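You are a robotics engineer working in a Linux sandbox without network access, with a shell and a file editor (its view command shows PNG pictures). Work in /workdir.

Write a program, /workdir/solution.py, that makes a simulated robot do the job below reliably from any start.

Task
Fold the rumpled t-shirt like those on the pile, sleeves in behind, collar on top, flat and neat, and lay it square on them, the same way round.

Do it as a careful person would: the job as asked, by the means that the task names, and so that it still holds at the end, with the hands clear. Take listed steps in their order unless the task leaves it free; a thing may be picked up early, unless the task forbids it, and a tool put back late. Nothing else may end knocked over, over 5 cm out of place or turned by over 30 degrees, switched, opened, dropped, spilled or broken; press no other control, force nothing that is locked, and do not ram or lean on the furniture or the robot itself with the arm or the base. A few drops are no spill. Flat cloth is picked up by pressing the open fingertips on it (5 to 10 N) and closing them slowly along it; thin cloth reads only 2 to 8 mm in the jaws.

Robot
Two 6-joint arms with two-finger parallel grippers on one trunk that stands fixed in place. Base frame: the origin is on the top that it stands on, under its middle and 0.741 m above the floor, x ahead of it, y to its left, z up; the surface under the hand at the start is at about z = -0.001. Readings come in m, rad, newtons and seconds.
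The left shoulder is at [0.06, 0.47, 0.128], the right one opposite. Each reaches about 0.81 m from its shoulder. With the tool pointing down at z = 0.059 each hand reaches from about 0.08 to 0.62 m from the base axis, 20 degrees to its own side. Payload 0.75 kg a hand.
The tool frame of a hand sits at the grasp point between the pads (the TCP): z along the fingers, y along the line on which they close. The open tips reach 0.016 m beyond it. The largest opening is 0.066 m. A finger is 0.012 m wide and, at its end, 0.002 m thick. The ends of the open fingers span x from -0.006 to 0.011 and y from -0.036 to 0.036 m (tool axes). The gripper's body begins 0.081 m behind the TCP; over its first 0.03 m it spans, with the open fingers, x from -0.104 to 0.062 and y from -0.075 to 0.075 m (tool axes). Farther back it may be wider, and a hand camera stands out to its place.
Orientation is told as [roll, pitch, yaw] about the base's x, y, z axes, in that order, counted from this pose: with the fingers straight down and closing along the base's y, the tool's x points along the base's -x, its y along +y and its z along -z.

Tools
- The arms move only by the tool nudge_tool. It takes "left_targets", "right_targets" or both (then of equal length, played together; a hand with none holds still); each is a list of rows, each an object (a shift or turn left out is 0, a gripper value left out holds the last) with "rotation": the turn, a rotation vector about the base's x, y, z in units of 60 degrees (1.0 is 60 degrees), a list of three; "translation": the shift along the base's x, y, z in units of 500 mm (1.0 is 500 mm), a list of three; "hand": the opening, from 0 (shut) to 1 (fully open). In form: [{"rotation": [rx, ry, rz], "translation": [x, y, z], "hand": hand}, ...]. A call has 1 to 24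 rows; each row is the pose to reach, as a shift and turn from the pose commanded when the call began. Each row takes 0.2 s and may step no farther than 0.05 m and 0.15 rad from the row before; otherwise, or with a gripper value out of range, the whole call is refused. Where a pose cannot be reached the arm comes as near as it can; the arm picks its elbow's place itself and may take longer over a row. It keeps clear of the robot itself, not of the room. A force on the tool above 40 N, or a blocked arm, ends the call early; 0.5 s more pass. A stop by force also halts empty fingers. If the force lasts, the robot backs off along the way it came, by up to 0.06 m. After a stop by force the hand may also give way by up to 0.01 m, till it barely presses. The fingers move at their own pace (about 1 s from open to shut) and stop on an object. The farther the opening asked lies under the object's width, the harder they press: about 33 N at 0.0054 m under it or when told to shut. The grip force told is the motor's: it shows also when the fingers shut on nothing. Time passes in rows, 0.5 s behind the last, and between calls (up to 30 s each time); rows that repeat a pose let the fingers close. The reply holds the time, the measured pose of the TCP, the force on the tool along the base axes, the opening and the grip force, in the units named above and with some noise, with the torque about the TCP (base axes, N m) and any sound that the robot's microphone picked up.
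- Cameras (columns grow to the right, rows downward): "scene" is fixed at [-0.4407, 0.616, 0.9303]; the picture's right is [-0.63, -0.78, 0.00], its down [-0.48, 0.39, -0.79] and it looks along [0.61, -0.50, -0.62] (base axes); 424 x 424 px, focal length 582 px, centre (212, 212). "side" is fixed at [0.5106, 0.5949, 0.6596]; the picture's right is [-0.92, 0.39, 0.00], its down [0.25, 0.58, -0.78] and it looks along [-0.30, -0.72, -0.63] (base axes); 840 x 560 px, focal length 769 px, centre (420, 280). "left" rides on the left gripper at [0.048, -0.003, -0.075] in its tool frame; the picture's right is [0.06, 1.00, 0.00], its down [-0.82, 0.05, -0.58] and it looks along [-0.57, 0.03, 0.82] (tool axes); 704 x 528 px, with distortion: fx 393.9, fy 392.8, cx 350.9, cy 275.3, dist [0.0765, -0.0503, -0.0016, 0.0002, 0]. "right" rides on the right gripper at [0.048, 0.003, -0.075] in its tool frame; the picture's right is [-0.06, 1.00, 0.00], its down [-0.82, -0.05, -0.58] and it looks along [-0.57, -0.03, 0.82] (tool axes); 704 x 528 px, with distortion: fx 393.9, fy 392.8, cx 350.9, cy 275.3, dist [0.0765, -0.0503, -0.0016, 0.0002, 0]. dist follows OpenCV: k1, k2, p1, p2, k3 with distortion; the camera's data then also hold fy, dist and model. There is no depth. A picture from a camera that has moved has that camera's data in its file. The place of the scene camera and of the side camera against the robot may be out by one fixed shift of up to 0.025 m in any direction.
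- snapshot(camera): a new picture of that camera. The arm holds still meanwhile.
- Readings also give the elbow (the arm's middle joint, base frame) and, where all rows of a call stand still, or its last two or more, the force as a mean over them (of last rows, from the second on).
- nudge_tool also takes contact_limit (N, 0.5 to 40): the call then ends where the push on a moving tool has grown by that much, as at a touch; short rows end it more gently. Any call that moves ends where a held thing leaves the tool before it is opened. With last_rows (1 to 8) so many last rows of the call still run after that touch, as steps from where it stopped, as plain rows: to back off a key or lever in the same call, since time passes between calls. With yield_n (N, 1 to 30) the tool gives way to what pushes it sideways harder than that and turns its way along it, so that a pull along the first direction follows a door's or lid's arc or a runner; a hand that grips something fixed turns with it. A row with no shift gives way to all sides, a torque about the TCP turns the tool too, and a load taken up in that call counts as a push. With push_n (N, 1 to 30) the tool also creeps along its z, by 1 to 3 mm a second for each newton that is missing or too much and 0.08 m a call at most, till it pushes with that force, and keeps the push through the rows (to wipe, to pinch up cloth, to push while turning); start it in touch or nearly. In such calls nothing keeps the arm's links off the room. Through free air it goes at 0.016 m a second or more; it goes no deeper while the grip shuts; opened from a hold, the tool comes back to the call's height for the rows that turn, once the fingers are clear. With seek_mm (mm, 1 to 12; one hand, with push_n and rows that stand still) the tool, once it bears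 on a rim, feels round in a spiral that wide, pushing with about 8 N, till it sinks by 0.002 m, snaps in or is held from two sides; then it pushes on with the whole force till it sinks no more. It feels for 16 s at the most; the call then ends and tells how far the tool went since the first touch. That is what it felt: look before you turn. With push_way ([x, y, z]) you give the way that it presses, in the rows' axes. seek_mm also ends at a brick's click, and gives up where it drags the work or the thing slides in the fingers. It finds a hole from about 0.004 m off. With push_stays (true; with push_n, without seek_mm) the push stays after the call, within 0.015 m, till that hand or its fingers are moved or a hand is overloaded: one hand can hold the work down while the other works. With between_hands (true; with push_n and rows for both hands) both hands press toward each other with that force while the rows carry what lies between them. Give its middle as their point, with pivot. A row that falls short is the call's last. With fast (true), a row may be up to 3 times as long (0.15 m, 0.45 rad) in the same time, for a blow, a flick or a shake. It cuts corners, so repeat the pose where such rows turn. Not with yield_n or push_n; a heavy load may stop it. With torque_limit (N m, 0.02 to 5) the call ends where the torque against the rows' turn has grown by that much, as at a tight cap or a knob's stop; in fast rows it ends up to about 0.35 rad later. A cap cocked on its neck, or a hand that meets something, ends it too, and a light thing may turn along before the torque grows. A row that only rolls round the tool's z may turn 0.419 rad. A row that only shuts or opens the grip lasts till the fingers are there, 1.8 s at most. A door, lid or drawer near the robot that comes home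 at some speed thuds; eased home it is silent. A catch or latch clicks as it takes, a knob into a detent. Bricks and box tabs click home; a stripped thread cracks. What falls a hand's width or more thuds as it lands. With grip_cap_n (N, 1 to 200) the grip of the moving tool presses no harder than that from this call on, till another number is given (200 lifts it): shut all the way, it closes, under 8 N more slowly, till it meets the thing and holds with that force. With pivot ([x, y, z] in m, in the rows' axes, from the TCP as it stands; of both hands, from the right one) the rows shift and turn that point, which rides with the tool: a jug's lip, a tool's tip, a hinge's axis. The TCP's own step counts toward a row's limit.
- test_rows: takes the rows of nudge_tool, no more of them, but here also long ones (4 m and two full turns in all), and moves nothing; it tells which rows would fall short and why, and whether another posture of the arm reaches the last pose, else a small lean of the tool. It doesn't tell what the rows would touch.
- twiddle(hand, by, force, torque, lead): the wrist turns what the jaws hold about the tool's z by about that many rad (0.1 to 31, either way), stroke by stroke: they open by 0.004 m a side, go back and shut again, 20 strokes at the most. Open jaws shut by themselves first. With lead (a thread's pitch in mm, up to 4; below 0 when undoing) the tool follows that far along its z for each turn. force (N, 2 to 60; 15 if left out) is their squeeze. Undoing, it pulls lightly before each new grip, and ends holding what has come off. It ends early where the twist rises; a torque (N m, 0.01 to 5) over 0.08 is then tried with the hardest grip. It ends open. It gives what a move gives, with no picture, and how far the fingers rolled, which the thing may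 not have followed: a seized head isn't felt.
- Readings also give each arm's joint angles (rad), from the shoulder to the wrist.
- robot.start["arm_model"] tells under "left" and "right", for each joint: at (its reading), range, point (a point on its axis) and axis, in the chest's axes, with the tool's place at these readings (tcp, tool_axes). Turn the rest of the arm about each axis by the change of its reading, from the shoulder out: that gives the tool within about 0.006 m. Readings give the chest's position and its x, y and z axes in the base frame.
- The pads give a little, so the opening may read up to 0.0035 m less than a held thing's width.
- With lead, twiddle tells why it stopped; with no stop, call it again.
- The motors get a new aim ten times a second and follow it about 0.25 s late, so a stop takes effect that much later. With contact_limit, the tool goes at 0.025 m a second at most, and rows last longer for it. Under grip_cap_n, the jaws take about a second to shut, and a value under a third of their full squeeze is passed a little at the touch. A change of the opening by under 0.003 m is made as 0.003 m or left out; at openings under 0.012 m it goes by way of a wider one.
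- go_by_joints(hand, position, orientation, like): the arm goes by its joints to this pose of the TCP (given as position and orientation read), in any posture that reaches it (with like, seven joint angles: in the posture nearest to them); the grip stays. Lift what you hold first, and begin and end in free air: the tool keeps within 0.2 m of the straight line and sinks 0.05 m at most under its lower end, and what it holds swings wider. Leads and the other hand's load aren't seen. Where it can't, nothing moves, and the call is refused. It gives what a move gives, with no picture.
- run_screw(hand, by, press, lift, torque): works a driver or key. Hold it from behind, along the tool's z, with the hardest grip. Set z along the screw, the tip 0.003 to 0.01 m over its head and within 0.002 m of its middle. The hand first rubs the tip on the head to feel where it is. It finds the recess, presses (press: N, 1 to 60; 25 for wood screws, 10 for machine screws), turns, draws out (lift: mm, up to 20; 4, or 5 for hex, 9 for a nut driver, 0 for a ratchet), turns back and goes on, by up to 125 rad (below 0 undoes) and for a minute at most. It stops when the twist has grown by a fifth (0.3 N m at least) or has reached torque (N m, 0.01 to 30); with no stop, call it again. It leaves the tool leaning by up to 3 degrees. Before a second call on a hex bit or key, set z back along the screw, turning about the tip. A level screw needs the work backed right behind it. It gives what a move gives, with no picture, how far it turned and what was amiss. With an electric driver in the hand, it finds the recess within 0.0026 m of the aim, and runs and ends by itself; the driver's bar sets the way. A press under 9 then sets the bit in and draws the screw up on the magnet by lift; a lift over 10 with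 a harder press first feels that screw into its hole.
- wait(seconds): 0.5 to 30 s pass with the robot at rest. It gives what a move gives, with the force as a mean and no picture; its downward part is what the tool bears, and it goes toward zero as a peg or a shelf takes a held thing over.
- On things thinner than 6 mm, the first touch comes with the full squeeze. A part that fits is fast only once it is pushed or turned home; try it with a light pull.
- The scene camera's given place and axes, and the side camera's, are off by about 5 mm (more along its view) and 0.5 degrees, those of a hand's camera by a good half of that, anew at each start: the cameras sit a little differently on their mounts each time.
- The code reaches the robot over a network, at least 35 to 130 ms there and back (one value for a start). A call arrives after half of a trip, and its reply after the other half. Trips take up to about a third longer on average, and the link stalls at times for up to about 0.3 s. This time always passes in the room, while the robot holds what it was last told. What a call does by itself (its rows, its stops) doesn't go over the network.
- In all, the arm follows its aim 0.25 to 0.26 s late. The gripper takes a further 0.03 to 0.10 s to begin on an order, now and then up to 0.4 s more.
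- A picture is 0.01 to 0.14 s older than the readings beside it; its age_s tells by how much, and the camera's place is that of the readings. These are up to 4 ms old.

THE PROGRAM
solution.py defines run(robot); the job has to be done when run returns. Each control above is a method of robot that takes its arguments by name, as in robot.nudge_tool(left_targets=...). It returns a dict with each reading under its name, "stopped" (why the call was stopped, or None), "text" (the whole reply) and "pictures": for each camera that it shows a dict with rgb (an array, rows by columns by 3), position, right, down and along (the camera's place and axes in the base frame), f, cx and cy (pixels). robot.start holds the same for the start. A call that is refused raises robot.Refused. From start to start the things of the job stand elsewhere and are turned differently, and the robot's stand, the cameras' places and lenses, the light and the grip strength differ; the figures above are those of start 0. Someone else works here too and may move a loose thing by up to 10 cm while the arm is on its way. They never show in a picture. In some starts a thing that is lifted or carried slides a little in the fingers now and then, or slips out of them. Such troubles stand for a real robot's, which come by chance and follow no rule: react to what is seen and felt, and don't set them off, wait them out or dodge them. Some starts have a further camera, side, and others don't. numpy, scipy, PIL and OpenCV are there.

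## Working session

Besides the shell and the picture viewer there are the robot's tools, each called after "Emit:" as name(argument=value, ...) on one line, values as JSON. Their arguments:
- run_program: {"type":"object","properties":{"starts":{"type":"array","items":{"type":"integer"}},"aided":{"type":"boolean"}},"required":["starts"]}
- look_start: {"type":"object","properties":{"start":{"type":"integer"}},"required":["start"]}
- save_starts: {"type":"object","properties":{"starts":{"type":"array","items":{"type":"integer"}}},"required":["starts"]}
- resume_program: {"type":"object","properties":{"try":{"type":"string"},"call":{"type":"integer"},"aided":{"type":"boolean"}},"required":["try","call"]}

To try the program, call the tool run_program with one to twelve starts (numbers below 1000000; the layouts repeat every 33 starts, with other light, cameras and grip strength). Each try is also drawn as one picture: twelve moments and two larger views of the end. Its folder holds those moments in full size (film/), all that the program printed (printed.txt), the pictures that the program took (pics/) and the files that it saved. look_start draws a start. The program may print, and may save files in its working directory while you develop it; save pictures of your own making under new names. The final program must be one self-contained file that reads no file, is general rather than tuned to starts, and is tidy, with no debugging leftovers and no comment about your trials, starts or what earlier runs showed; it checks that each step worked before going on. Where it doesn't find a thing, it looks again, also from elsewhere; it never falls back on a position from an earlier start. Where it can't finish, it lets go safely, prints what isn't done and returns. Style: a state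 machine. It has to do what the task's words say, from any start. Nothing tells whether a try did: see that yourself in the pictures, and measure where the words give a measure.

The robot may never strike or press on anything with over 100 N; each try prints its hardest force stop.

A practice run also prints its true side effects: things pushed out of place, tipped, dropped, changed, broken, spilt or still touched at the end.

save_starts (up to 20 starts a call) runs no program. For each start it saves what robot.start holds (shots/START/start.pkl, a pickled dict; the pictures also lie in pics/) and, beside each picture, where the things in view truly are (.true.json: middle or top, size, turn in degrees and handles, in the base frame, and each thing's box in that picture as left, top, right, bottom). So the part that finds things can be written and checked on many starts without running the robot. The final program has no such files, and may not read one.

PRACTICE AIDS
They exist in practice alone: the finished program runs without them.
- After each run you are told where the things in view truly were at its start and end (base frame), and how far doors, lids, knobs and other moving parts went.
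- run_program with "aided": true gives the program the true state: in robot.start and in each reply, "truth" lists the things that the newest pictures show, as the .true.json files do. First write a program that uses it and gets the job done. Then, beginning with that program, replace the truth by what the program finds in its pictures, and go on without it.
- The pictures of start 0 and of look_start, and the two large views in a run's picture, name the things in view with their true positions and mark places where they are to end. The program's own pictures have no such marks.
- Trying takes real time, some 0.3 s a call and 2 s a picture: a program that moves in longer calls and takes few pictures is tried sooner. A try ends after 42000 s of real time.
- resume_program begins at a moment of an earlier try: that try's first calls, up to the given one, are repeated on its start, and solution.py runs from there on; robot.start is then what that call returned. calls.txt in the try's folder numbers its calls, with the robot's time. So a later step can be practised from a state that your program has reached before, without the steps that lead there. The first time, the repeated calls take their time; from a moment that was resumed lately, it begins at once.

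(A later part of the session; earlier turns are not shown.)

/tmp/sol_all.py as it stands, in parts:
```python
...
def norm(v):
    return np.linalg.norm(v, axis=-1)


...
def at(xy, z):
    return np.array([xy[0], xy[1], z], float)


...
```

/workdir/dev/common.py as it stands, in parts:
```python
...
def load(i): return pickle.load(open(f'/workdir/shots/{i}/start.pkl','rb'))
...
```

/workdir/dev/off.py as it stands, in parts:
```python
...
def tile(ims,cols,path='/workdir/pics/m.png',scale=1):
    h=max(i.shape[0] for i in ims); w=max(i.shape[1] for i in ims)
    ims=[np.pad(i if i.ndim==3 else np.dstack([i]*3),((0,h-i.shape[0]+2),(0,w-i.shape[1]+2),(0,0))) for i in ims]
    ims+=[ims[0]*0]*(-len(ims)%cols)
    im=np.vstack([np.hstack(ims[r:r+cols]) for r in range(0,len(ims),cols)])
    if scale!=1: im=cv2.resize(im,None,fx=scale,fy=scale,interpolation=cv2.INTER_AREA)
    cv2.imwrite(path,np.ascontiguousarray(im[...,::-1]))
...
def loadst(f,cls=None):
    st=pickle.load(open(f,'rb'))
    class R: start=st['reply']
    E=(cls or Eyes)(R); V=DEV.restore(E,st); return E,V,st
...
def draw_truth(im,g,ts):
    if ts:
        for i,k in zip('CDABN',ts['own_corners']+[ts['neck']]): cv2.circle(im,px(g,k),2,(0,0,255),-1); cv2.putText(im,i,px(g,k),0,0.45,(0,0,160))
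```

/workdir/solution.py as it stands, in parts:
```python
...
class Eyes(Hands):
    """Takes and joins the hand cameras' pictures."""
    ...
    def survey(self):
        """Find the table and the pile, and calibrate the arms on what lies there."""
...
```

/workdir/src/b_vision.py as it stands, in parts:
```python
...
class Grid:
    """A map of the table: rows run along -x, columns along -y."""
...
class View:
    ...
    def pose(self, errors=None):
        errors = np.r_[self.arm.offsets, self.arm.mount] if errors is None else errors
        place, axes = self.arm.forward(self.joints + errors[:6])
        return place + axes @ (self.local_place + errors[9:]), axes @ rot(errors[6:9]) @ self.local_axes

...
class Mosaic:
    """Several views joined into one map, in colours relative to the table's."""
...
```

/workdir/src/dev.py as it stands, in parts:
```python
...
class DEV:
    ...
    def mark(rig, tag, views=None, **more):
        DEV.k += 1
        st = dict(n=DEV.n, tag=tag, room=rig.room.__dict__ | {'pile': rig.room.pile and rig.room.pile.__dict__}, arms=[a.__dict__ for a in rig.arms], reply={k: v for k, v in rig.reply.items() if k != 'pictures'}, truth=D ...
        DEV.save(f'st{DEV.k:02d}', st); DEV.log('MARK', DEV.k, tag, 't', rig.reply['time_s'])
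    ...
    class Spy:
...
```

```bash
cd /workdir; cat src/c_motion.py src/d_hands.py src/e_look.py dev/e5.py dev/off.py dev/show.py
```

```text
# ---------------------------------------------------------------- the room

POST_FOOT, POST_POLE = 0.05, 0.022
PLATE_FRONT, PLATE_INNER = 0.168, 0.36
PILE_HEIGHT = 0.04


class Trouble(Exception):
    """A step cannot be done from here."""


class Room:
    """What the hands have to keep clear of, as far as it is known."""

    def __init__(self):
        self.table = -0.005
        self.edges = []
        self.walls = []
        self.pile = None

    def on_table(self, xy):
        return np.min([offset - xy @ normal for normal, offset in self.edges], 0)

    def off_plates(self, xy):
        excess = np.stack([abs(xy[..., 0]) - PLATE_FRONT, PLATE_INNER - abs(xy[..., 1])], -1)
        return norm(np.maximum(excess, 0)) + np.minimum(excess.max(-1), 0)

    def free(self, xy):
        """How far places on the table are from its edges and from all that stands on it."""
        gaps = [self.on_table(xy), self.off_plates(xy), norm(xy) - POST_FOOT]
        return np.min(gaps + ([self.pile.outside(xy)] if self.pile else []), 0)

    def clearance(self, arm, q):
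        centres, radii = arm.spheres(q)
        xy, z = centres[:, :2], centres[:, 2]
        gaps = [norm(xy) - POST_POLE, np.hypot(np.maximum(norm(xy) - POST_FOOT, 0), np.maximum(z - 0.06, 0)),
                z - self.table + 0.01]
        gaps += [offset - xy @ normal - 0.01 for normal, offset in self.walls]
        if self.pile is not None:
            gaps.append(np.hypot(np.maximum(self.pile.outside(xy), 0), np.maximum(z - self.pile.top, 0)))
        return (np.min(gaps, 0) - radii).min()


def gap_between(arm, q, other, other_q):
    (a, ra), (b, rb) = arm.spheres(q), other.spheres(other_q)
    return (norm(a[:, None] - b) - ra[:, None] - rb).min()


def eye_joints(arm, eye, target, top):
    """Joints that put the hand camera at `eye`, facing `target`, the picture's top towards `top`."""
    along = unit(np.asarray(target) - eye)
    right = unit(np.cross(along, at(way(top), 0)))
    axes = np.stack([np.cross(right, along), right, along], 1) @ rot_y(CAMERA_TILT)
    return arm.inverse(eye - axes @ CAMERA_PLACE, axes)


class Mover(Rig):
    """Moves of the empty hands."""

    def __init__(self, robot):
        super().__init__(robot)
        self.room = Room()

    def other(self, arm):
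        return self.left if arm is self.right else self.right

    def rest_joints(self, arm):
        place = np.array([0.27, 0.38 * arm.side, 0.24])
        return arm.inverse(place, tool_axes(arm.bearing(place)))

    def sweep(self, start, goal):
        """Postures on the straight way through joint space."""
        shares = np.linspace(0, 1, 9)
        count = 1
        for arm in goal:
            poses = [arm.forward(start[arm] + f * (goal[arm] - start[arm])) for f in shares]
            for (p, r), (p2, r2) in zip(poses, poses[1:]):
                count = max(count, 8 * norm(p2 - p) / ROW_STEP, 8 * norm(rotvec(r2 @ r.T)) / ROW_TURN)
        count = int(np.ceil(count))
        return [{arm: start[arm] + k / count * (goal[arm] - start[arm]) for arm in goal} for k in range(1, count + 1)]

    def margin(self, posture):
        """The least gap of the moving arms to the room and to each other."""
        left, right = (posture.get(arm, arm.joints) for arm in self.arms)
        return min(gap_between(self.left, left, self.right, right),
                   *(self.room.clearance(arm, q) for arm, q in posture.items()))

    def travel(self, goal, hand=1.0):
        """Go to these joints through free air, by way of the rest posture if need be."""
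        start = {arm: arm.joints for arm in goal}
        floor = {arm: min(arm.pose[0][2], arm.forward(goal[arm])[0][2], 0.12) - 0.02 for arm in goal}

        def safety(path):
            return min(min(self.margin(step), *(arm.forward(q)[0][2] - floor[arm] for arm, q in step.items()))
                       for step in path)

        needed = min(safety([start, goal]), 0.01) - 0.003
        path = self.sweep(start, goal)
        for share in (0.3, 0.6, 1.0):
            if safety(path) >= needed:
                break
            middle = {arm: (1 - share) * (start[arm] + goal[arm]) / 2 + share * self.rest_joints(arm) for arm in goal}
            for arm in goal:
                middle[arm][5] = (start[arm][5] + goal[arm][5]) / 2
            path = max(path, self.sweep(start, middle) + self.sweep(middle, goal), key=safety)
        if not self.play({arm: [(step[arm], hand) for step in path] for arm in goal}):
            raise Trouble("an arm was stopped on its way")

    def rest(self, arms):
        goal = {arm: self.rest_joints(arm) for arm in arms if norm(arm.joints - self.rest_joints(arm)) > 0.1}
        if goal:
            self.travel(goal)

    def touch_table(self, arm, xy):
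        """Set the shut fingertips lightly on the table. Returns the joints' readings there."""
        axes = tool_axes(arm.bearing(xy))
        above, near = (arm.inverse(at(xy, self.room.table + z), axes) for z in (0.14, TIP + 0.022))
        self.travel({arm: above}, hand=0.0)
        self.play({arm: [(near, 0.0)]})
        self.play({arm: [(near, 0.0)] * 16}, push_n=4)
        joints = arm.read_joints(self.reply)
        self.play({arm: [(above, 0.0)]})
        self.anchor(arm)
        return joints

    def vantage(self, arm, xy, height, turn):
        """Joints for a view of `xy` from as nearly above as can be; `turn` is the picture's top
        counted from the arm's own direction."""
        bearing = arm.bearing(xy)
        for back in np.arange(0, 0.4, 0.04):
            eye = at(xy - back * way(bearing), height)
            for top in turn + np.array([0, 0.3, -0.3]):
                q = eye_joints(arm, eye, at(xy, 0), bearing + top)
                if q is not None and q[4] > 0.3 and self.room.clearance(arm, q) > 0.025:
                    return q
        return None


# ---------------------------------------------------------------- pinching and carrying

HOVER = 0.075
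PRESS_DEPTH = 0.008
THINNEST_GRIP = 0.0008


class Hold:
    """A pinch and the way that it is carried.

    `closing` is the heading of the line on which the fingers close. `track` has rows of the
    fingertips' x, y, height over the table and their turn about the vertical."""

    def __init__(self, xy, closing, track, opening=0.032, slack=1.0):
        self.xy, self.closing, self.track = np.asarray(xy, float), closing, np.asarray(track, float)
        self.opening, self.slack = opening, slack


class Reach:
    """One arm's postures for a hold."""

    def __init__(self, arm, hold, yaw, room):
        self.arm, self.hold, self.room = arm, hold, room
        self.path, self.cost = [], np.inf
        tip = at(hold.xy, room.table)
        outward = np.sign(np.cos(yaw - arm.bearing(hold.xy)))
        for lean in np.arange(0, 0.85, 0.1):
            self.axes = tool_axes(yaw, outward * lean)
            self.hover, self.press = (self.joints(tip + z * UP, self.axes) for z in (HOVER, -PRESS_DEPTH))
            if self.hover is not None and self.press is not None:
                break
        else:
            return
        cost = lean
        for x, y, z, turn in hold.track:
            tip = np.array([x, y, z + room.table])
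            hinge = at(-across(way(arm.bearing(tip))), 0)
            for lean in np.arange(max(lean - 0.24, 0), 2.0, 0.08):
                q = self.joints(tip, rot(lean * hinge) @ tool_axes(yaw + turn))
                if q is not None:
                    break
            if q is None or abs(q - (self.path or [self.press])[-1]).max() > 1.5:
                return
            self.path.append(q)
        self.clearance = min(room.clearance(arm, q) for q in [self.hover, self.press] + self.path)
        if self.clearance > 0:
            self.cost = cost + 20 * max(0.02 - self.clearance, 0) + 0.05 * abs(self.press[5])

    def joints(self, tip, axes):
        place = tip - axes @ [0.0025, 0, TIP] + 0.0085 * abs(axes[2, 0]) * UP
        q = self.arm.inverse(place, axes)
        return q if q is not None and q[2] > 0.7 else None


class Hands(Mover):
    """Pinches cloth and carries it along planned tracks."""

    def reaches(self, arm, hold):
        found = []
        for twist in (0, 0.5, -0.5, 1.0, -1.0):
            for flip in (0, np.pi):
                reach = Reach(arm, hold, hold.closing + np.pi / 2 + twist * hold.slack + flip, self.room)
                reach.cost += 0.8 * abs(twist)
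                if np.isfinite(reach.cost):
                    found.append(reach)
        return sorted(found, key=lambda reach: reach.cost)

    def plan(self, holds):
        """The best reaches for one or two holds, or None."""
        options = [[self.reaches(arm, hold) for arm in self.arms] for hold in holds]
        if len(holds) == 1:
            plans = [[reach] for reaches in options[0] for reach in reaches]
        else:
            plans = [[a, b] for k in (0, 1) for a in options[0][k] for b in options[1][1 - k]]
        for plan in sorted(plans, key=lambda plan: sum(reach.cost for reach in plan)):
            a, b = plan[0], plan[-1]
            if a is b or all(gap_between(a.arm, qa, b.arm, qb) > 0.004
                             for qa, qb in zip([a.hover, a.press] + a.path, [b.hover, b.press] + b.path)):
                return plan
        return None

    def pinch(self, plan):
        """Press the fingertips on the cloth and shut them. Tells whether every hand has cloth."""
        arms = [reach.arm for reach in plan]
        self.rest([arm for arm in self.arms if arm not in arms])
        self.travel({r.arm: r.hover for r in plan}, hand=plan[0].hold.opening / FULL_OPENING)
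        self.play({r.arm: [(r.hover + f * (r.press - r.hover), r.arm.hand) for f in (0.45, 0.75, 0.9, 1)] for r in plan})
        DEV.shots(self, arms)  #DEV
        self.play({r.arm: [(r.press, 0.0)] for r in plan})
        DEV.shots(self, arms)  #DEV
        return self.holding(arms)

    def holding(self, arms):
        return all(self.opening(arm) > THINNEST_GRIP for arm in arms)

    def carry(self, plan):
        """Follow the tracks. Tells whether the cloth is still held at their end."""
        arrived = self.play({r.arm: [(q, 0.0) for q in r.path] for r in plan})
        return arrived and self.holding([r.arm for r in plan])

    def let_go(self, arms, opening=0.02):
        hand = opening / FULL_OPENING
        paths = {}
        for arm in arms:
            place, axes = arm.pose
            paths[arm] = [(arm.joints, hand)]
            for rise in (0.015, 0.04, 0.08):
                q = arm.inverse(place + rise * unit(UP - axes[:, 2]), axes)
                paths[arm].append((paths[arm][-1][0] if q is None else q, hand))
        self.play(paths)


def spaced(corners, step=0.04):
    """Rows along a polyline of tracks' states (any array shape); the first corner is left out."""
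    corners, rows = np.asarray(corners, float), []
    for a, b in zip(corners, corners[1:]):
        count = int(np.ceil(max(norm((b - a)[..., :3]).max() / step, abs((b - a)[..., 3]).max() / 0.14, 0.1)))
        rows += [a + k / count * (b - a) for k in range(1, count + 1)]
    return np.array(rows)


# ---------------------------------------------------------------- looking

# Camera place, spot faced and heading of the picture's top, for the left arm; mirrored for the right.
OVERVIEW = (((0.25, 0.25, 0.50), (0.22, 0.20), -2.1), ((0.12, 0.20, 0.48), (0.00, 0.20), -2.27),
            ((0.33, 0.17, 0.48), (0.40, 0.15), -1.57), ((0.27, 0.25, 0.47), (0.40, 0.22), -0.17))
WORK_AREA = ((-0.45, -0.7), (0.8, 0.7))


class Eyes(Hands):
    """Takes and joins the hand cameras' pictures."""

    def overview(self):
        views = []
        for eye, spot, top in OVERVIEW:
            self.travel({arm: eye_joints(arm, np.multiply(eye, [1, arm.side, 1]), at(spot, 0) * [1, arm.side, 1],
                                         top * arm.side) for arm in self.arms})
            views += [self.snapshot(arm) for arm in self.arms]
        self.rest(self.arms)
        return views

    def views_of(self, arm, wishes):
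        """Pictures for rows of (spot, camera height, turn of the picture)."""
        self.rest([self.other(arm)])
        views = []
        for xy, height, turn in wishes:
            q = self.vantage(arm, xy, height, turn * arm.side)
            if q is not None:
                self.travel({arm: q})
                views.append(self.snapshot(arm))
        return views

    def map_room(self, views):
        mosaic = Mosaic(views, Grid(*WORK_AREA, 0.004), self.room.table)
        edges = find_edges(mosaic)
        self.room.edges = [(normal, offset) for normal, offset, _ in edges]
        self.room.walls = [(normal, offset) for normal, offset, wall in edges if wall]
        points = mosaic.grid.points()
        return points[grow(mosaic.red, -2) & (self.room.on_table(points) > 0) & (abs(points[..., 1]) < 0.55)]

    def survey(self):
        """Find the table and the pile, and calibrate the arms on what lies there."""
        for arm in self.arms:
            self.anchor(arm)
        self.rest(self.arms)
        views = self.overview()
        cloth = self.map_room(views)
        if len(cloth) < 500:
            raise Trouble("no shirts are to be seen")
        middles = cloth[[cloth[:, 1].argmax(), cloth[:, 1].argmin()]]
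        for _ in range(10):
            nearest = norm(cloth[:, None] - middles).argmin(1)
            middles = np.array([cloth[nearest == k].mean(0) for k in (0, 1)])
        for arm, (own, far) in zip(self.arms, (middles, middles[::-1])):
            views += self.views_of(arm, [(own, 0.3, -2.0), (far, 0.4, -0.7), (far, 0.36, 1.0),
                                         (own, 0.4, 0.6), (own, 0.3, 2.0)])
        calibrate(self.arms, views, [])
        touches = []
        for arm in self.arms[::-1]:
            self.rest([self.other(arm)])
            spots = Grid((-0.2, -0.3), (0.4, 0.3), 0.02).points().reshape(-1, 2)
            spots = spots[(abs(norm(spots - arm.shoulder[:2]) - 0.4) < 0.16) & (self.room.free(spots) > 0.04)]
            bare = np.array([norm(cloth[::5] - spot).min() for spot in spots])
            for spot in spots[np.argsort(0.1 * norm(spots - [0.27, 0]) - np.minimum(bare, 0.07))]:
                q = arm.inverse(at(spot, 0.02), tool_axes(arm.bearing(spot)))
                if q is not None and self.room.clearance(arm, q) > 0.03:
                    touches.append((arm, self.touch_table(arm, spot)))
                    break
        self.rest(self.arms)
        self.room.table = calibrate(self.arms, views, touches)[0]
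        self.map_room(views)
        self.room.pile = find_pile(views, self.room.table + PILE_HEIGHT)
        return views


def look(E,c,tag):
    c=np.array(c); V=[]
    for a in E.arms:
        V+=E.views_of(a,[(c+[0.08,0.12*a.side],0.46,-0.6),(c+[-0.08,0.12*a.side],0.46,-0.6)])
    E.rest(E.arms); DEV.mark(E,tag,V); return V
def do(E,holds):
    plan=E.plan(holds)
    if plan is None: DEV.log('no plan'); raise Trouble('no plan')
    DEV.log('pinch',E.pinch(plan)); DEV.log('carry',E.carry(plan)); DEV.shots(E,['side']); E.let_go([r.arm for r in plan])
def pair(a,b,states):
    S=spaced(states); out=[]
    for s in (1,-1):
        out.append(np.array([[*(np.array([x,y])+s*w/2*way(t)),z,t-states[0][3]] for x,y,z,t,w in S]))
    return out
def run(robot):
    robot=DEV.Spy(robot); E=Eyes(robot); V=E.survey(); DEV.mark(E,'survey',V)
    T=DEV.truth; c=np.array(T['centre'][:2]); k=np.array(T['own_corners'][3][:2])
    g=Grid(c-0.2,c+0.2,0.002); L=outline_of(blobs(Mosaic(V,g,E.room.table+0.004).red_in_all)[0],g)
    d=unit(k-c); L=L[norm(L-k)<0.03]; k=L[(L@d).argmax()]; p=k-0.01*d
    X=0.47 if E.room.pile.centre[0]>0.2 else 0.4
    t=wrap(np.pi/2-heading(d))
    do(E,[Hold(p,heading(d)+np.pi/2,spaced([[*p,0,0],[*(p-0.03*d),0.15,0],[0.33,0.1,0.55,t],[X,-0.12,0.5,t],[X,0.25,0.1,t],[X,0.33,0.015,t]]))])
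    look(E,[X-0.03,0.08],'strip')
    K=np.array(DEV.truth['own_corners'])[:,:2]; i=norm(K-K[3]).argmax(); d=unit(K[3]-K[i]); a,b=K[3]-0.018*d,K[i]+0.018*d
    m=(a+b)/2; w=norm(a-b); t=heading(d); DEV.log('far',i,w)
    tr=pair(a,b,[[*m,0,t,w],[*m,0.1,t,w],[0.2,0.12,0.42,np.pi/2,w],[0.16,0.12,0.36,np.pi/2,w],[0.42,0.1,0.08,np.pi/2,w],[0.48,0.1,0.015,np.pi/2,w]])
    do(E,[Hold(a,t+np.pi/2,tr[0]),Hold(b,t+np.pi/2,tr[1])])
    look(E,[0.33,0.1],'diag')
import os,sys,pickle,glob,json
os.environ['OFFLINE']='1'
src=''.join(open(f).read() for f in ['/workdir/src/dev.py']+sorted(glob.glob('/workdir/src/[a-z]_*.py')))
open('/tmp/sol_all.py','w').write(src); exec(compile(src,'/tmp/sol_all.py','exec'))
def mkviews(raw,arms=None,cal=True):
    arms=arms or (Arm('left',1),Arm('right',-1)); out=[]
    for p,n,q,off,mount in raw:
        a=arms[n=='right']; a.joints=q
        if cal: a.offsets,a.mount=off,mount
        p=dict(p); p['rgb']=cv2.imdecode(p['rgb'],1); out.append(View(p,a,q))
    return arms,out
def tile(ims,cols,path='/workdir/pics/m.png',scale=1):
    h=max(i.shape[0] for i in ims); w=max(i.shape[1] for i in ims)
    ims=[np.pad(i if i.ndim==3 else np.dstack([i]*3),((0,h-i.shape[0]+2),(0,w-i.shape[1]+2),(0,0))) for i in ims]
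    ims+=[ims[0]*0]*(-len(ims)%cols)
    im=np.vstack([np.hstack(ims[r:r+cols]) for r in range(0,len(ims),cols)])
    if scale!=1: im=cv2.resize(im,None,fx=scale,fy=scale,interpolation=cv2.INTER_AREA)
    cv2.imwrite(path,np.ascontiguousarray(im[...,::-1]))
def label(im,t):
    im=np.ascontiguousarray(im); cv2.putText(im,str(t),(3,14),0,0.5,(0,0,0),3); cv2.putText(im,str(t),(3,14),0,0.5,(255,255,0),1); return im
def loadst(f,cls=None):
    st=pickle.load(open(f,'rb'))
    class R: start=st['reply']
    E=(cls or Eyes)(R); V=DEV.restore(E,st); return E,V,st
def px(g,p): return tuple(np.round(g.cell(np.asarray(p)[:2])[::-1]).astype(int).tolist())
def draw_truth(im,g,ts):
    if ts:
        for i,k in zip('CDABN',ts['own_corners']+[ts['neck']]): cv2.circle(im,px(g,k),2,(0,0,255),-1); cv2.putText(im,i,px(g,k),0,0.45,(0,0,160))
from off import *
# show.py cols halfsize pixels files...
cols,half,n=int(sys.argv[1]),float(sys.argv[2]),int(sys.argv[3]); ims=[]
for f in sys.argv[4:]:
    E,V,st=loadst(f)
    if not V: continue
    g=Grid(*WORK_AREA,0.006); m=Mosaic(V,g,E.room.table); P=g.points(); k=m.red&(E.room.pile.outside(P)>0.03); k=blobs(k)[0] if k.any() else k
    h=0.004
    if k.sum()<200: c=E.room.pile.centre; h=0.05
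    else: c=(P[k].max(0)+P[k].min(0))/2
    g=Grid(c-half,c+half,2*half/n); m=Mosaic(V,g,E.room.table+h); im=np.clip(m.colour*220,0,255).astype('u1'); draw_truth(im,g,st['truth'])
    ims.append(label(im,f.split('runs/')[-1].replace('_start',' s').replace('.pkl','')+' '+st['tag']))
tile(ims,cols)
```

```bash
cd /workdir; cat shots/6/pics/*left*.true.json 2>/dev/null | head -c 3000; ls shots/6 shots/6/pics runs/008_start6 runs/008_start6/film; cat runs/008_start6/moves.txt | tail -22 | cut -c1-330; python3 -c "
import pickle
for k in (2,3):
  print(pickle.load(open(f'runs/008_start6/st0{k}.pkl','rb'))['truth'])"
```

```text
{"time_s": 0.0, "things": [{"name": "red t-shirt", "centre": [0.157, 0.155, 0.021], "corners": [[0.045, 0.148, 0.014], [0.151, 0.06, 0.016], [0.266, 0.176, 0.01], [0.112, 0.276, 0.005]], "top_z": 0.064, "own_corners": [[0.104, 0.136, 0.002], [0.161, 0.16, 0.001], [0.184, 0.09, 0.0], [0.123, 0.273, 0.001]], "lies_open": 0.22, "neck": [0.206, 0.186, 0.001]}, {"name": "folded red t-shirt", "centre": [0.105, -0.216, 0.03], "size": [0.189, 0.229, 0.021], "yaw": -88.0, "tilt": 0, "foot_top_z": [0.02, 0.041]}, {"name": "folded red t-shirt", "centre": [0.118, -0.207, 0.009], "size": [0.189, 0.229, 0.021], "yaw": -90.0, "tilt": 0, "foot_top_z": [-0.003, 0.022]}]}runs/008_start6:
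calls.txt
film
film.png
log.txt
moves.txt
pics
printed.txt
solution.py
st01.pkl
st02.pkl
st03.pkl

runs/008_start6/film:
00_0s.png
01_16s.png
02_31s.png
03_48s.png
04_59s.png
05_72s.png
06_82s.png
07_102s.png
08_118s.png
09_144s.png
10_166s.png
11_181s.png

shots/6:
pics
start.pkl

shots/6/pics:
000_left.json
000_left.png
000_left.true.json
000_right.json
000_right.png
000_right.true.json
000_scene.json
000_scene.png
000_scene.true.json
000_side.json
000_side.png
000_side.true.json
[265 c62] t 120.1 4 {} | l [0.391 0.331 0.109] err [ -4.  -1. -12.] F [-1.0, 1.1, -4.2] op 0.30 0.0199 0.1 stops so far: 1, the hardest at 42 N
[269 c63] t 125.6 24 {} | l [0.451 0.208 0.35 ] err [ 3.  1. -9.] F [-9.6, 4.9, -8.2] op 1.00 0.0659 0.1 stops so far: 1, the hardest at 42 N
[270 c64] t 126.6 2 {} | l [0.447 0.201 0.371] err [ 2.  0. -9.] F [-10.5, 4.7, -8.8] op 1.00 0.0659 0.0 stops so far: 1, the hardest at 42 N
[271 c66] t 128.1 4 {} | l [0.285 0.199 0.37 ] err [ 4. -2. -5.] F [4.9, -3.8, 6.1] op 1.00 0.0659 0.1 stops so far: 1, the hardest at 42 N
[274 c68] t 132.0 16 {} | l [0.26  0.379 0.236] err [ 2. -5. -2.] F [4.6, -2.5, 3.1] op 1.00 0.0659 0.1 stops so far: 1, the hardest at 42 N
[276 c69] t 136.3 18 {} | r [ 0.427 -0.053  0.372] err [  6.   0. -11.] F [-10.1, -11.0, -9.3] op 1.00 0.0659 0.1 stops so far: 1, the hardest at 42 N
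[278 c71] t 137.9 4 {} | r [ 0.286 -0.03   0.371] err [ 10.   5. -14.] F [7.1, 11.6, 8.4] op 1.00 0.0659 0.1 stops so far: 1, the hardest at 42 N
[281 c73] t 141.4 14 {} | r [ 0.272 -0.375  0.239] err [ 4.  3. -2.] F [5.5, 3.9, 2.9] op 1.00 0.0659 0.0 stops so far: 1, the hardest at 42 N
[283 c74] t 144.2 10 {} | l [0.394 0.315 0.089] err [-5.  2. -5.] F [-7.0, 3.0, -1.2] op 0.48 0.0321 0.1 | r [ 0.449 -0.053  0.09 ] err [  1.  -3. -12.] F [-13.2, -11.4, -1.4] op 0.48 0.0319 0.0 stops so far: 1, the hardest at 42 N
[290 c75] t 145.6 4 {} | l [0.394 0.316 0.007] err [ 3. -3. 11.] F [0.1, 1.2, 23.6] op 0.48 0.0328 2.1 | r [ 0.449 -0.053  0.007] err [ 6.  3. 13.] F [3.7, 3.2, 18.6] op 0.48 0.0326 2.0 stops so far: 1, the hardest at 42 N
[318 c78] t 147.8 1 {} | l [0.394 0.316 0.007] err [ 3. -7. 11.] F [-4.6, 0.4, 20.8] op 0.00 0.0039 24.0 | r [ 0.449 -0.053  0.007] err [ 2.  6. 13.] F [-7.8, -7.2, 15.3] op 0.00 0.0034 24.0 stops so far: 1, the hardest at 42 N
[370 c81] t 153.5 24 {} | l [0.255 0.301 0.261] err [-1. -3.  0.] F [1.4, -0.3, 3.8] op 0.00 0.0038 23.5 | r [ 0.26  -0.068  0.262] err [ 1.  2. -2.] F [0.9, 2.3, 3.2] op 0.00 0.0031 23.8 stops so far: 1, the hardest at 42 N
[391 c82] t 156.1 9 {} | l [0.472 0.292 0.03 ] err [-5. -1. -6.] F [-9.2, 3.4, 1.4] op 0.00 0.0038 23.6 | r [ 0.477 -0.079  0.029] err [-1.  0. -8.] F [-13.0, -10.1, 3.2] op 0.00 0.0031 24.0 stops so far: 1, the hardest at 42 N
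[404 c84] t 157.8 4 {} | l [0.472 0.291 0.11 ] err [ -3.  -2. -17.] F [-1.1, -0.4, -3.5] op 0.30 0.0197 0.0 | r [ 0.477 -0.078  0.109] err [  1.   1. -14.] F [-12.3, -11.9, -3.0] op 0.30 0.0202 0.1 stops so far: 1, the hardest at 42 N
[406 c85] t 160.3 9 {} | r [ 0.272 -0.375  0.239] err [ 7.  3. -1.] F [5.4, 1.6, 2.9] op 1.00 0.0659 0.1 stops so far: 1, the hardest at 42 N
[409 c86] t 165.7 24 {} | l [0.417 0.223 0.35 ] err [  5.  -2. -16.] F [-0.4, 0.1, -5.1] op 1.00 0.0659 0.1 stops so far: 1, the hardest at 42 N
[410 c87] t 166.7 2 {} | l [0.406 0.22  0.37 ] err [  6.  -3. -15.] F [0.3, 0.3, -4.7] op 1.00 0.0659 0.1 stops so far: 1, the hardest at 42 N
[412 c89] t 168.3 4 {} | l [0.244 0.219 0.37 ] err [ 5. -3. -3.] F [4.4, -3.4, 5.3] op 1.00 0.0659 0.1 stops so far: 1, the hardest at 42 N
[414 c91] t 172.0 15 {} | l [0.26  0.379 0.236] err [ 2. -5. -1.] F [4.5, -3.0, 3.5] op 1.00 0.0659 0.2 stops so far: 1, the hardest at 42 N
[417 c92] t 175.8 16 {} | r [ 0.387 -0.035  0.372] err [ 6.  1. -8.] F [-10.2, -10.6, -10.1] op 1.00 0.0659 0.1 stops so far: 1, the hardest at 42 N
[418 c94] t 177.3 4 {} | r [ 0.245 -0.01   0.371] err [ 10.   5. -16.] F [7.0, 12.1, 8.0] op 1.00 0.0659 0.0 stops so far: 1, the hardest at 42 N
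[421 c96] t 180.9 14 {} | r [ 0.272 -0.375  0.239] err [ 3.  3. -1.] F [5.5, 2.3, 3.3] op 1.00 0.0659 0.1 stops so far: 1, the hardest at 42 N
{'name': 'red t-shirt', 'centre': [0.395, 0.07, 0.013], 'corners': [[0.332, -0.104, 0.014], [0.468, -0.097, 0.006], [0.4, 0.331, 0.003], [0.394, 0.336, 0.009]], 'top_z': 0.041, 'own_corners': [[0.432, 0.026, 0.01], [0.318, -0.013, 0.001], [0.455, -0.079, 0.0], [0.4, 0.331, 0.003]], 'lies_open': 0.42, 'neck': [0.416, 0.091, 0.001]}
{'name': 'red t-shirt', 'centre': [0.385, 0.059, 0.007], 'corners': [[0.184, 0.201, 0.011], [0.2, -0.105, 0.008], [0.494, -0.147, 0.003], [0.473, 0.314, 0.005]], 'top_z': 0.027, 'own_corners': [[0.188, 0.201, 0.001], [0.2, -0.105, 0.008], [0.449, -0.14, 0.0], [0.468, 0.306, 0.0]], 'lies_open': 0.69, 'neck': [0.388, 0.066, 0.001]}
```

View /workdir/start0/pics/000_side.png

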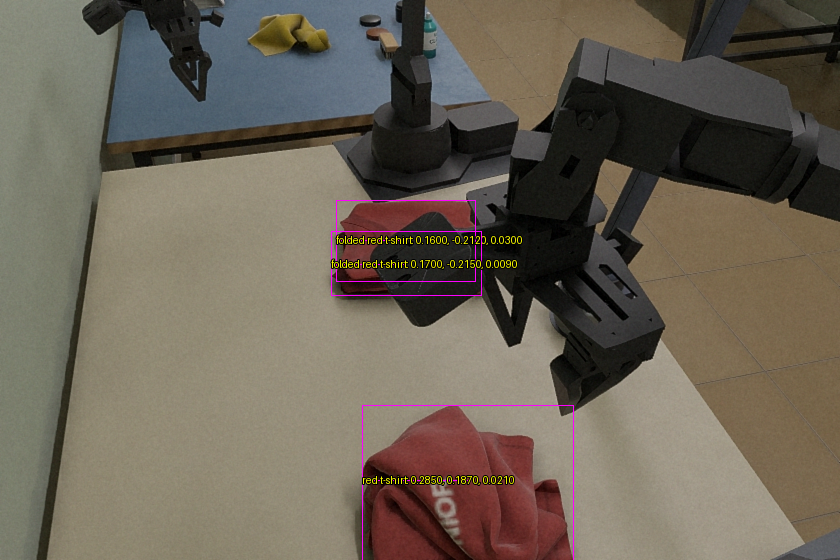

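```bash
cd /workdir/dev; cat > t4.py <<'E'
from off import *
ims=[]
for s in (6,32):
    E,V,st=loadst(f'../runs/008_start{s}/st03.pkl')
    c=np.array(st['truth']['centre'][:2]); g=Grid(c-0.28,c+0.28,0.0008); m=Mosaic(V,g,E.room.table+0.006); im=np.clip(m.colour*230,0,255).astype('u1'); draw_truth(im,g,st['truth']); ims.append(im)
for s in (6,32):
    E,V,st=loadst(f'../runs/008_start{s}/st01.pkl')
    c=E.room.pile.centre; g=Grid(c-0.14,c+0.14,0.0004); v=min(V,key=lambda v:norm(v.pose()[0]-at(c,0.1))); m=Mosaic([v],g,E.room.table+0.036); im=np.clip(m.colour*260,0,255).astype('u1'); ims.append(im)
tile(ims,2)
E
python3 t4.py
```

```text
(no output)
```

View /workdir/pics/m.png

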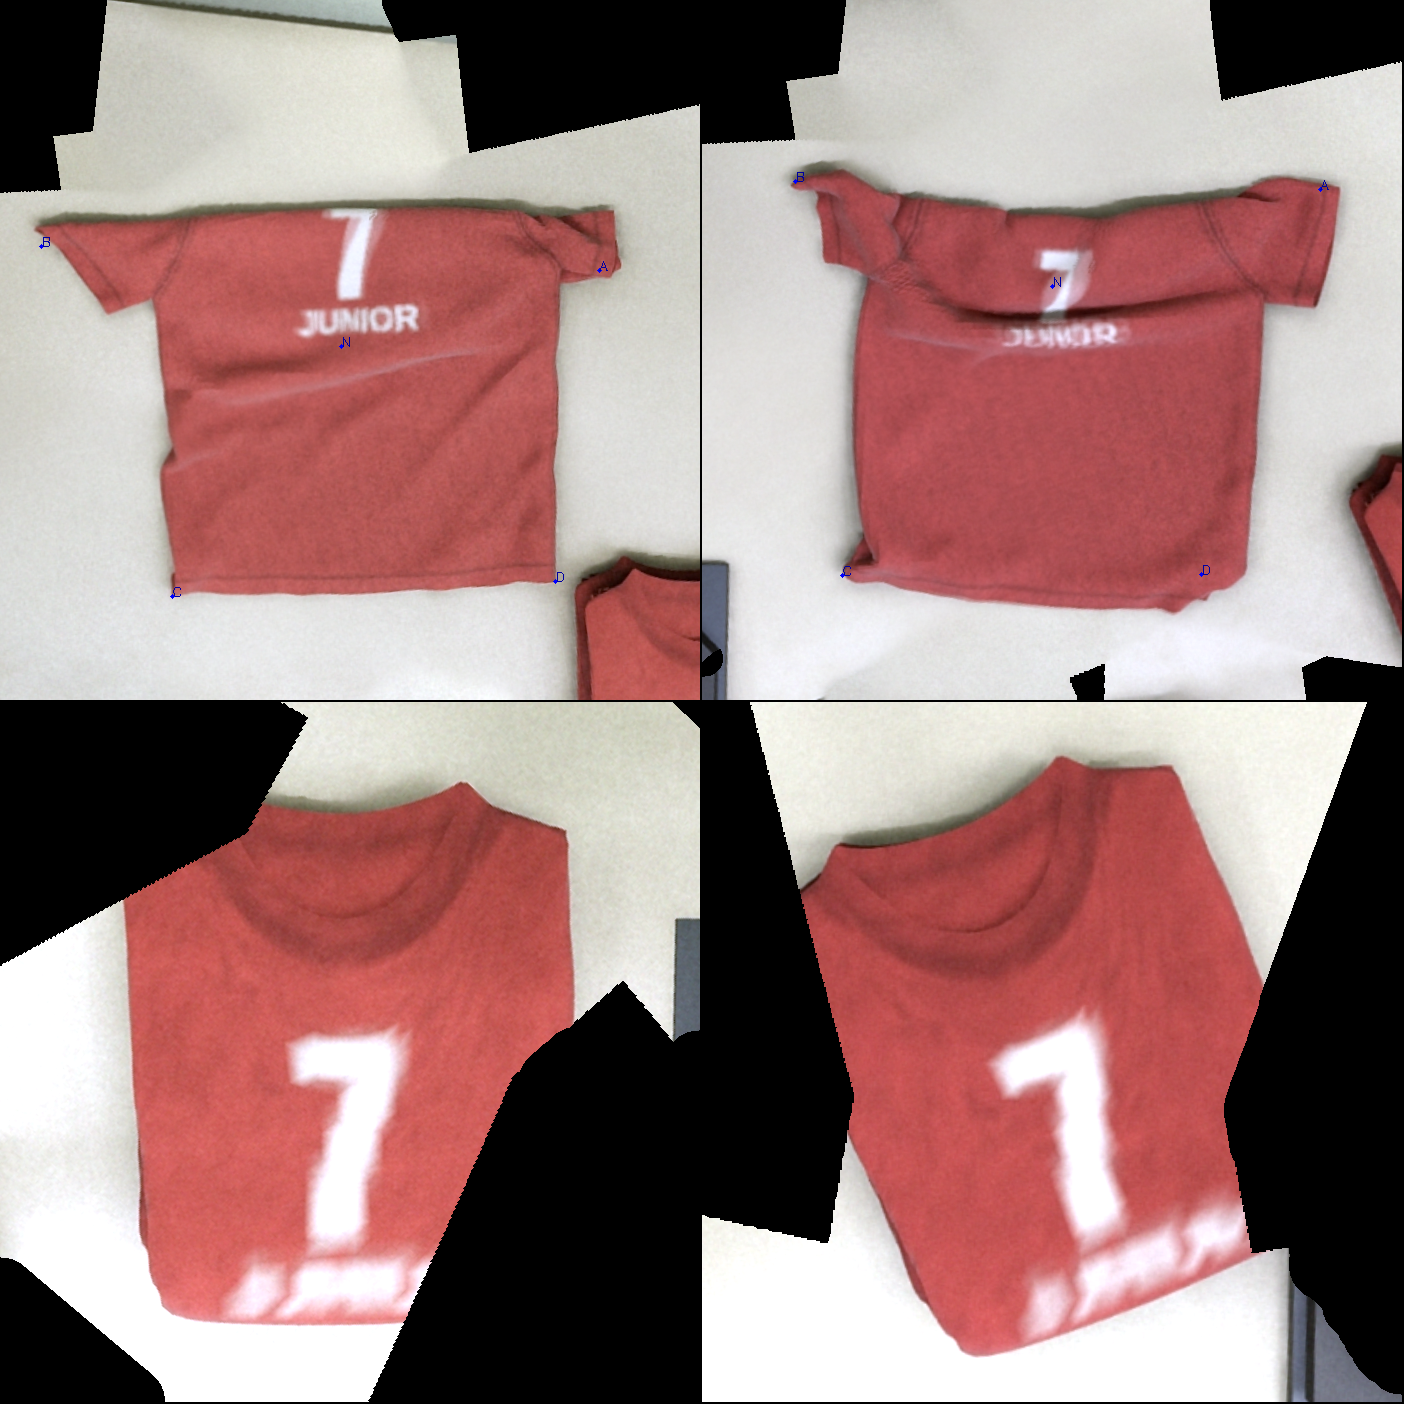

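```bash
cd /workdir
cat > dev/e6.py <<'E'
def run(robot):
    robot=DEV.Spy(robot); E=Eyes(robot); V=E.survey(); DEV.mark(E,'survey',V)
E
cat src/dev.py src/[a-z]_*.py dev/e6.py > solution.py
```

```text
(no output)
```

Emit:
run_program(starts=[12,13,14,15,16,17,18,19,20,21,23,24], aided=true)

```text
start 12: the program ran to its end; ended at 92 s after 52 calls; force stops 0; side effects: none; picture: runs/009_start12/film.png
truly, at the start (base frame, m): red t-shirt middle [0.073, 0.207, 0.016], its own corners (two of the hem, then the upper outer ends) [[0.02, 0.192, -0.002], [0.078, 0.212, -0.004], [0.096, 0.14, -0.004], [0.048, 0.327, -0.004]], the middle of its top edge [0.124, 0.234, -0.004], 22% lying open; folded red t-shirt middle [0.246, -0.15, 0.026], turned -59.0 degrees; folded red t-shirt middle [0.252, -0.139, 0.005], turned -61.0 degrees
truly, at the end (base frame, m): red t-shirt middle [0.073, 0.207, 0.016], its own corners (two of the hem, then the upper outer ends) [[0.02, 0.192, -0.002], [0.078, 0.212, -0.004], [0.096, 0.14, -0.004], [0.048, 0.327, -0.004]], the middle of its top edge [0.124, 0.234, -0.004], 22% lying open; folded red t-shirt middle [0.246, -0.15, 0.026], turned -59.0 degrees; folded red t-shirt middle [0.252, -0.139, 0.005], turned -61.0 degrees

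start 13: the program ran to its end; ended at 92 s after 52 calls; force stops 0; side effects: none; picture: runs/009_start13/film.png
truly, at the start (base frame, m): red t-shirt middle [0.165, -0.119, 0.019], its own corners (two of the hem, then the upper outer ends) [[0.22, -0.125, 0.0], [0.158, -0.122, -0.001], [0.168, -0.049, -0.002], [0.143, -0.24, -0.001]], the middle of its top edge [0.107, -0.125, -0.001], 22% lying open; folded red t-shirt middle [0.133, 0.17, 0.028], turned 99.0 degrees; folded red t-shirt middle [0.122, 0.16, 0.007], turned 97.0 degrees
truly, at the end (base frame, m): red t-shirt middle [0.165, -0.119, 0.019], its own corners (two of the hem, then the upper outer ends) [[0.22, -0.125, 0.0], [0.158, -0.122, -0.001], [0.168, -0.049, -0.002], [0.143, -0.24, -0.001]], the middle of its top edge [0.107, -0.125, -0.001], 22% lying open; folded red t-shirt middle [0.133, 0.17, 0.028], turned 99.0 degrees; folded red t-shirt middle [0.122, 0.16, 0.007], turned 97.0 degrees

start 14: the program ran to its end; ended at 96 s after 52 calls; force stops 0; side effects: none; picture: runs/009_start14/film.png
truly, at the start (base frame, m): red t-shirt middle [0.291, -0.051, 0.013], its own corners (two of the hem, then the upper outer ends) [[0.346, -0.053, -0.006], [0.284, -0.054, -0.007], [0.29, 0.019, -0.008], [0.276, -0.173, -0.007]], the middle of its top edge [0.234, -0.06, -0.007], 22% lying open; folded red t-shirt middle [0.248, 0.25, 0.022], turned 69.0 degrees; folded red t-shirt middle [0.238, 0.249, 0.001], turned 66.0 degrees
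truly, at the end (base frame, m): red t-shirt middle [0.291, -0.051, 0.013], its own corners (two of the hem, then the upper outer ends) [[0.346, -0.053, -0.006], [0.284, -0.054, -0.007], [0.29, 0.019, -0.008], [0.276, -0.173, -0.007]], the middle of its top edge [0.234, -0.06, -0.007], 22% lying open; folded red t-shirt middle [0.248, 0.25, 0.022], turned 69.0 degrees; folded red t-shirt middle [0.238, 0.249, 0.001], turned 66.0 degrees

start 15: the program ran to its end; ended at 90 s after 52 calls; force stops 0; side effects: none; picture: runs/009_start15/film.png
truly, at the start (base frame, m): red t-shirt middle [0.167, -0.22, 0.015], its own corners (two of the hem, then the upper outer ends) [[0.208, -0.182, -0.004], [0.165, -0.227, -0.005], [0.117, -0.171, -0.006], [0.245, -0.315, -0.006]], the middle of its top edge [0.135, -0.268, -0.005], 22% lying open; folded red t-shirt middle [0.297, 0.152, 0.024], turned 76.0 degrees; folded red t-shirt middle [0.288, 0.156, 0.003], turned 74.0 degrees
truly, at the end (base frame, m): red t-shirt middle [0.167, -0.22, 0.015], its own corners (two of the hem, then the upper outer ends) [[0.208, -0.182, -0.004], [0.165, -0.227, -0.005], [0.117, -0.171, -0.006], [0.245, -0.315, -0.006]], the middle of its top edge [0.135, -0.268, -0.005], 22% lying open; folded red t-shirt middle [0.297, 0.152, 0.024], turned 76.0 degrees; folded red t-shirt middle [0.288, 0.156, 0.003], turned 74.0 degrees

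start 16: the program crashed; ended at 0 s after 1 calls; force stops 0; side effects: none; picture: runs/009_start16/film.png
truly, at the start (base frame, m): red t-shirt middle [0.26, -0.056, 0.012], its own corners (two of the hem, then the upper outer ends) [[0.31, -0.032, -0.007], [0.256, -0.062, -0.008], [0.226, 0.005, -0.008], [0.306, -0.171, -0.008]], the middle of its top edge [0.214, -0.092, -0.008], 22% lying open; folded red t-shirt middle [0.183, 0.23, 0.022], turned 92.0 degrees; folded red t-shirt middle [0.173, 0.225, 0.001], turned 89.0 degrees
truly, at the end (base frame, m): red t-shirt middle [0.26, -0.056, 0.012], its own corners (two of the hem, then the upper outer ends) [[0.31, -0.032, -0.007], [0.256, -0.062, -0.008], [0.226, 0.005, -0.008], [0.306, -0.171, -0.008]], the middle of its top edge [0.214, -0.092, -0.008], 22% lying open; folded red t-shirt middle [0.183, 0.23, 0.022], turned 92.0 degrees; folded red t-shirt middle [0.173, 0.225, 0.001], turned 89.0 degrees
Traceback (most recent call last):
  File "solution.py", line 887, in run
    robot=DEV.Spy(robot); E=Eyes(robot); V=E.survey(); DEV.mark(E,'survey',V)
                                           ~~~~~~~~^^
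  File "solution.py", line 854, in survey
    self.anchor(arm)
    ~~~~~~~~~~~^^^^^
  File "solution.py", line 217, in anchor
    self.reply = self.robot.go_by_joints(hand=arm.name, position=place.tolist(), orientation=angles)
                 ~~~~~~~~~~~~~~~~~~~~~~~^^^^^^^^^^^^^^^^^^^^^^^^^^^^^^^^^^^^^^^^^^^^^^^^^^^^^^^^^^^^
  File "solution.py", line 52, in f
    r = getattr(s._r, k)(**kw); DEV.n += 1; s._see(r); return r
Refused: it found no way there; nothing moved

start 17: the program ran to its end; ended at 95 s after 52 calls; force stops 0; side effects: none; picture: runs/009_start17/film.png
truly, at the start (base frame, m): red t-shirt middle [0.194, -0.159, 0.021], its own corners (two of the hem, then the upper outer ends) [[0.243, -0.132, 0.002], [0.191, -0.165, 0.001], [0.157, -0.099, 0.0], [0.246, -0.27, 0.0]], the middle of its top edge [0.151, -0.197, 0.001], 22% lying open; folded red t-shirt middle [0.279, 0.204, 0.03], turned 92.0 degrees; folded red t-shirt middle [0.267, 0.196, 0.009], turned 90.0 degrees
truly, at the end (base frame, m): red t-shirt middle [0.194, -0.159, 0.021], its own corners (two of the hem, then the upper outer ends) [[0.243, -0.132, 0.002], [0.191, -0.165, 0.001], [0.157, -0.099, 0.0], [0.246, -0.27, 0.0]], the middle of its top edge [0.151, -0.197, 0.001], 22% lying open; folded red t-shirt middle [0.279, 0.204, 0.03], turned 92.0 degrees; folded red t-shirt middle [0.267, 0.196, 0.009], turned 90.0 degrees

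start 18: the program ran to its end; ended at 92 s after 52 calls; force stops 0; side effects: none; picture: runs/009_start18/film.png
truly, at the start (base frame, m): red t-shirt middle [0.217, -0.127, 0.014], its own corners (two of the hem, then the upper outer ends) [[0.27, -0.112, -0.005], [0.212, -0.132, -0.006], [0.195, -0.061, -0.006], [0.242, -0.248, -0.006]], the middle of its top edge [0.166, -0.154, -0.006], 22% lying open; folded red t-shirt middle [0.186, 0.201, 0.024], turned 82.0 degrees; folded red t-shirt middle [0.176, 0.203, 0.003], turned 80.0 degrees
truly, at the end (base frame, m): red t-shirt middle [0.217, -0.127, 0.014], its own corners (two of the hem, then the upper outer ends) [[0.27, -0.112, -0.005], [0.212, -0.132, -0.006], [0.195, -0.061, -0.006], [0.242, -0.248, -0.006]], the middle of its top edge [0.166, -0.154, -0.006], 22% lying open; folded red t-shirt middle [0.186, 0.201, 0.024], turned 82.0 degrees; folded red t-shirt middle [0.176, 0.203, 0.003], turned 80.0 degrees

start 19: the program ran to its end; ended at 91 s after 52 calls; force stops 0; side effects: none; picture: runs/009_start19/film.png
truly, at the start (base frame, m): red t-shirt middle [0.109, -0.125, 0.012], its own corners (two of the hem, then the upper outer ends) [[0.16, -0.102, -0.007], [0.105, -0.131, -0.008], [0.077, -0.063, -0.009], [0.154, -0.24, -0.008]], the middle of its top edge [0.064, -0.16, -0.008], 22% lying open
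truly, at the end (base frame, m): red t-shirt middle [0.109, -0.125, 0.012], its own corners (two of the hem, then the upper outer ends) [[0.16, -0.102, -0.007], [0.105, -0.131, -0.008], [0.077, -0.063, -0.009], [0.154, -0.24, -0.008]], the middle of its top edge [0.064, -0.16, -0.008], 22% lying open; folded red t-shirt middle [0.045, 0.231, 0.021], turned 119.0 degrees; folded red t-shirt middle [0.039, 0.216, 0.0], turned 116.0 degrees

start 20: the program ran to its end; ended at 95 s after 52 calls; force stops 0; side effects: none; picture: runs/009_start20/film.png
truly, at the start (base frame, m): red t-shirt middle [0.178, -0.006, 0.012], its own corners (two of the hem, then the upper outer ends) [[0.234, 0.0, -0.007], [0.173, -0.011, -0.008], [0.167, 0.063, -0.008], [0.183, -0.129, -0.008]], the middle of its top edge [0.124, -0.025, -0.008], 22% lying open; folded red t-shirt middle [0.23, 0.214, 0.022], turned 50.0 degrees; folded red t-shirt middle [0.22, 0.212, 0.001], turned 48.0 degrees
truly, at the end (base frame, m): red t-shirt middle [0.178, -0.006, 0.012], its own corners (two of the hem, then the upper outer ends) [[0.234, 0.0, -0.007], [0.173, -0.011, -0.008], [0.167, 0.063, -0.008], [0.183, -0.129, -0.008]], the middle of its top edge [0.124, -0.025, -0.008], 22% lying open; folded red t-shirt middle [0.23, 0.214, 0.022], turned 50.0 degrees; folded red t-shirt middle [0.22, 0.212, 0.001], turned 48.0 degrees

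start 21: the program crashed; ended at 0 s after 1 calls; force stops 0; side effects: none; picture: runs/009_start21/film.png
truly, at the start (base frame, m): red t-shirt middle [0.15, -0.158, 0.017], its own corners (two of the hem, then the upper outer ends) [[0.196, -0.127, -0.002], [0.147, -0.164, -0.004], [0.108, -0.101, -0.004], [0.21, -0.265, -0.004]], the middle of its top edge [0.109, -0.199, -0.003], 22% lying open; folded red t-shirt middle [0.268, 0.304, 0.026], turned 76.0 degrees; folded red t-shirt middle [0.258, 0.304, 0.005], turned 74.0 degrees
truly, at the end (base frame, m): red t-shirt middle [0.15, -0.158, 0.017], its own corners (two of the hem, then the upper outer ends) [[0.196, -0.127, -0.002], [0.147, -0.164, -0.004], [0.108, -0.101, -0.004], [0.21, -0.265, -0.004]], the middle of its top edge [0.109, -0.199, -0.003], 22% lying open; folded red t-shirt middle [0.268, 0.304, 0.026], turned 76.0 degrees; folded red t-shirt middle [0.258, 0.304, 0.005], turned 74.0 degrees
Traceback (most recent call last):
  File "solution.py", line 887, in run
    robot=DEV.Spy(robot); E=Eyes(robot); V=E.survey(); DEV.mark(E,'survey',V)
                                           ~~~~~~~~^^
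  File "solution.py", line 854, in survey
    self.anchor(arm)
    ~~~~~~~~~~~^^^^^
  File "solution.py", line 217, in anchor
    self.reply = self.robot.go_by_joints(hand=arm.name, position=place.tolist(), orientation=angles)
                 ~~~~~~~~~~~~~~~~~~~~~~~^^^^^^^^^^^^^^^^^^^^^^^^^^^^^^^^^^^^^^^^^^^^^^^^^^^^^^^^^^^^
  File "solution.py", line 52, in f
    r = getattr(s._r, k)(**kw); DEV.n += 1; s._see(r); return r
Refused: it found no way there; nothing moved

start 23: the program ran to its end; ended at 95 s after 53 calls; force stops 0; side effects: none; picture: runs/009_start23/film.png
truly, at the start (base frame, m): red t-shirt middle [0.258, -0.117, 0.013], its own corners (two of the hem, then the upper outer ends) [[0.312, -0.105, -0.006], [0.253, -0.122, -0.007], [0.239, -0.05, -0.008], [0.276, -0.239, -0.007]], the middle of its top edge [0.206, -0.142, -0.007], 22% lying open; folded red t-shirt middle [0.202, 0.2, 0.023], turned 55.0 degrees; folded red t-shirt middle [0.193, 0.197, 0.001], turned 52.0 degrees
truly, at the end (base frame, m): red t-shirt middle [0.258, -0.117, 0.013], its own corners (two of the hem, then the upper outer ends) [[0.312, -0.105, -0.006], [0.253, -0.122, -0.007], [0.239, -0.05, -0.008], [0.276, -0.239, -0.007]], the middle of its top edge [0.206, -0.142, -0.007], 22% lying open; folded red t-shirt middle [0.202, 0.2, 0.023], turned 55.0 degrees; folded red t-shirt middle [0.193, 0.197, 0.001], turned 52.0 degrees

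start 24: the program ran to its end; ended at 97 s after 52 calls; force stops 0; side effects: none; picture: runs/009_start24/film.png
truly, at the start (base frame, m): red t-shirt middle [0.171, 0.014, 0.012], its own corners (two of the hem, then the upper outer ends) [[0.22, 0.04, -0.007], [0.167, 0.008, -0.008], [0.135, 0.074, -0.009], [0.22, -0.099, -0.008]], the middle of its top edge [0.127, -0.023, -0.008], 22% lying open; folded red t-shirt middle [0.096, 0.253, 0.022], turned 91.0 degrees; folded red t-shirt middle [0.084, 0.246, 0.0], turned 89.0 degrees
truly, at the end (base frame, m): red t-shirt middle [0.171, 0.014, 0.012], its own corners (two of the hem, then the upper outer ends) [[0.22, 0.04, -0.007], [0.167, 0.008, -0.008], [0.135, 0.074, -0.009], [0.22, -0.099, -0.008]], the middle of its top edge [0.127, -0.023, -0.008], 22% lying open; folded red t-shirt middle [0.096, 0.253, 0.022], turned 91.0 degrees; folded red t-shirt middle [0.084, 0.246, 0.0], turned 89.0 degrees
```

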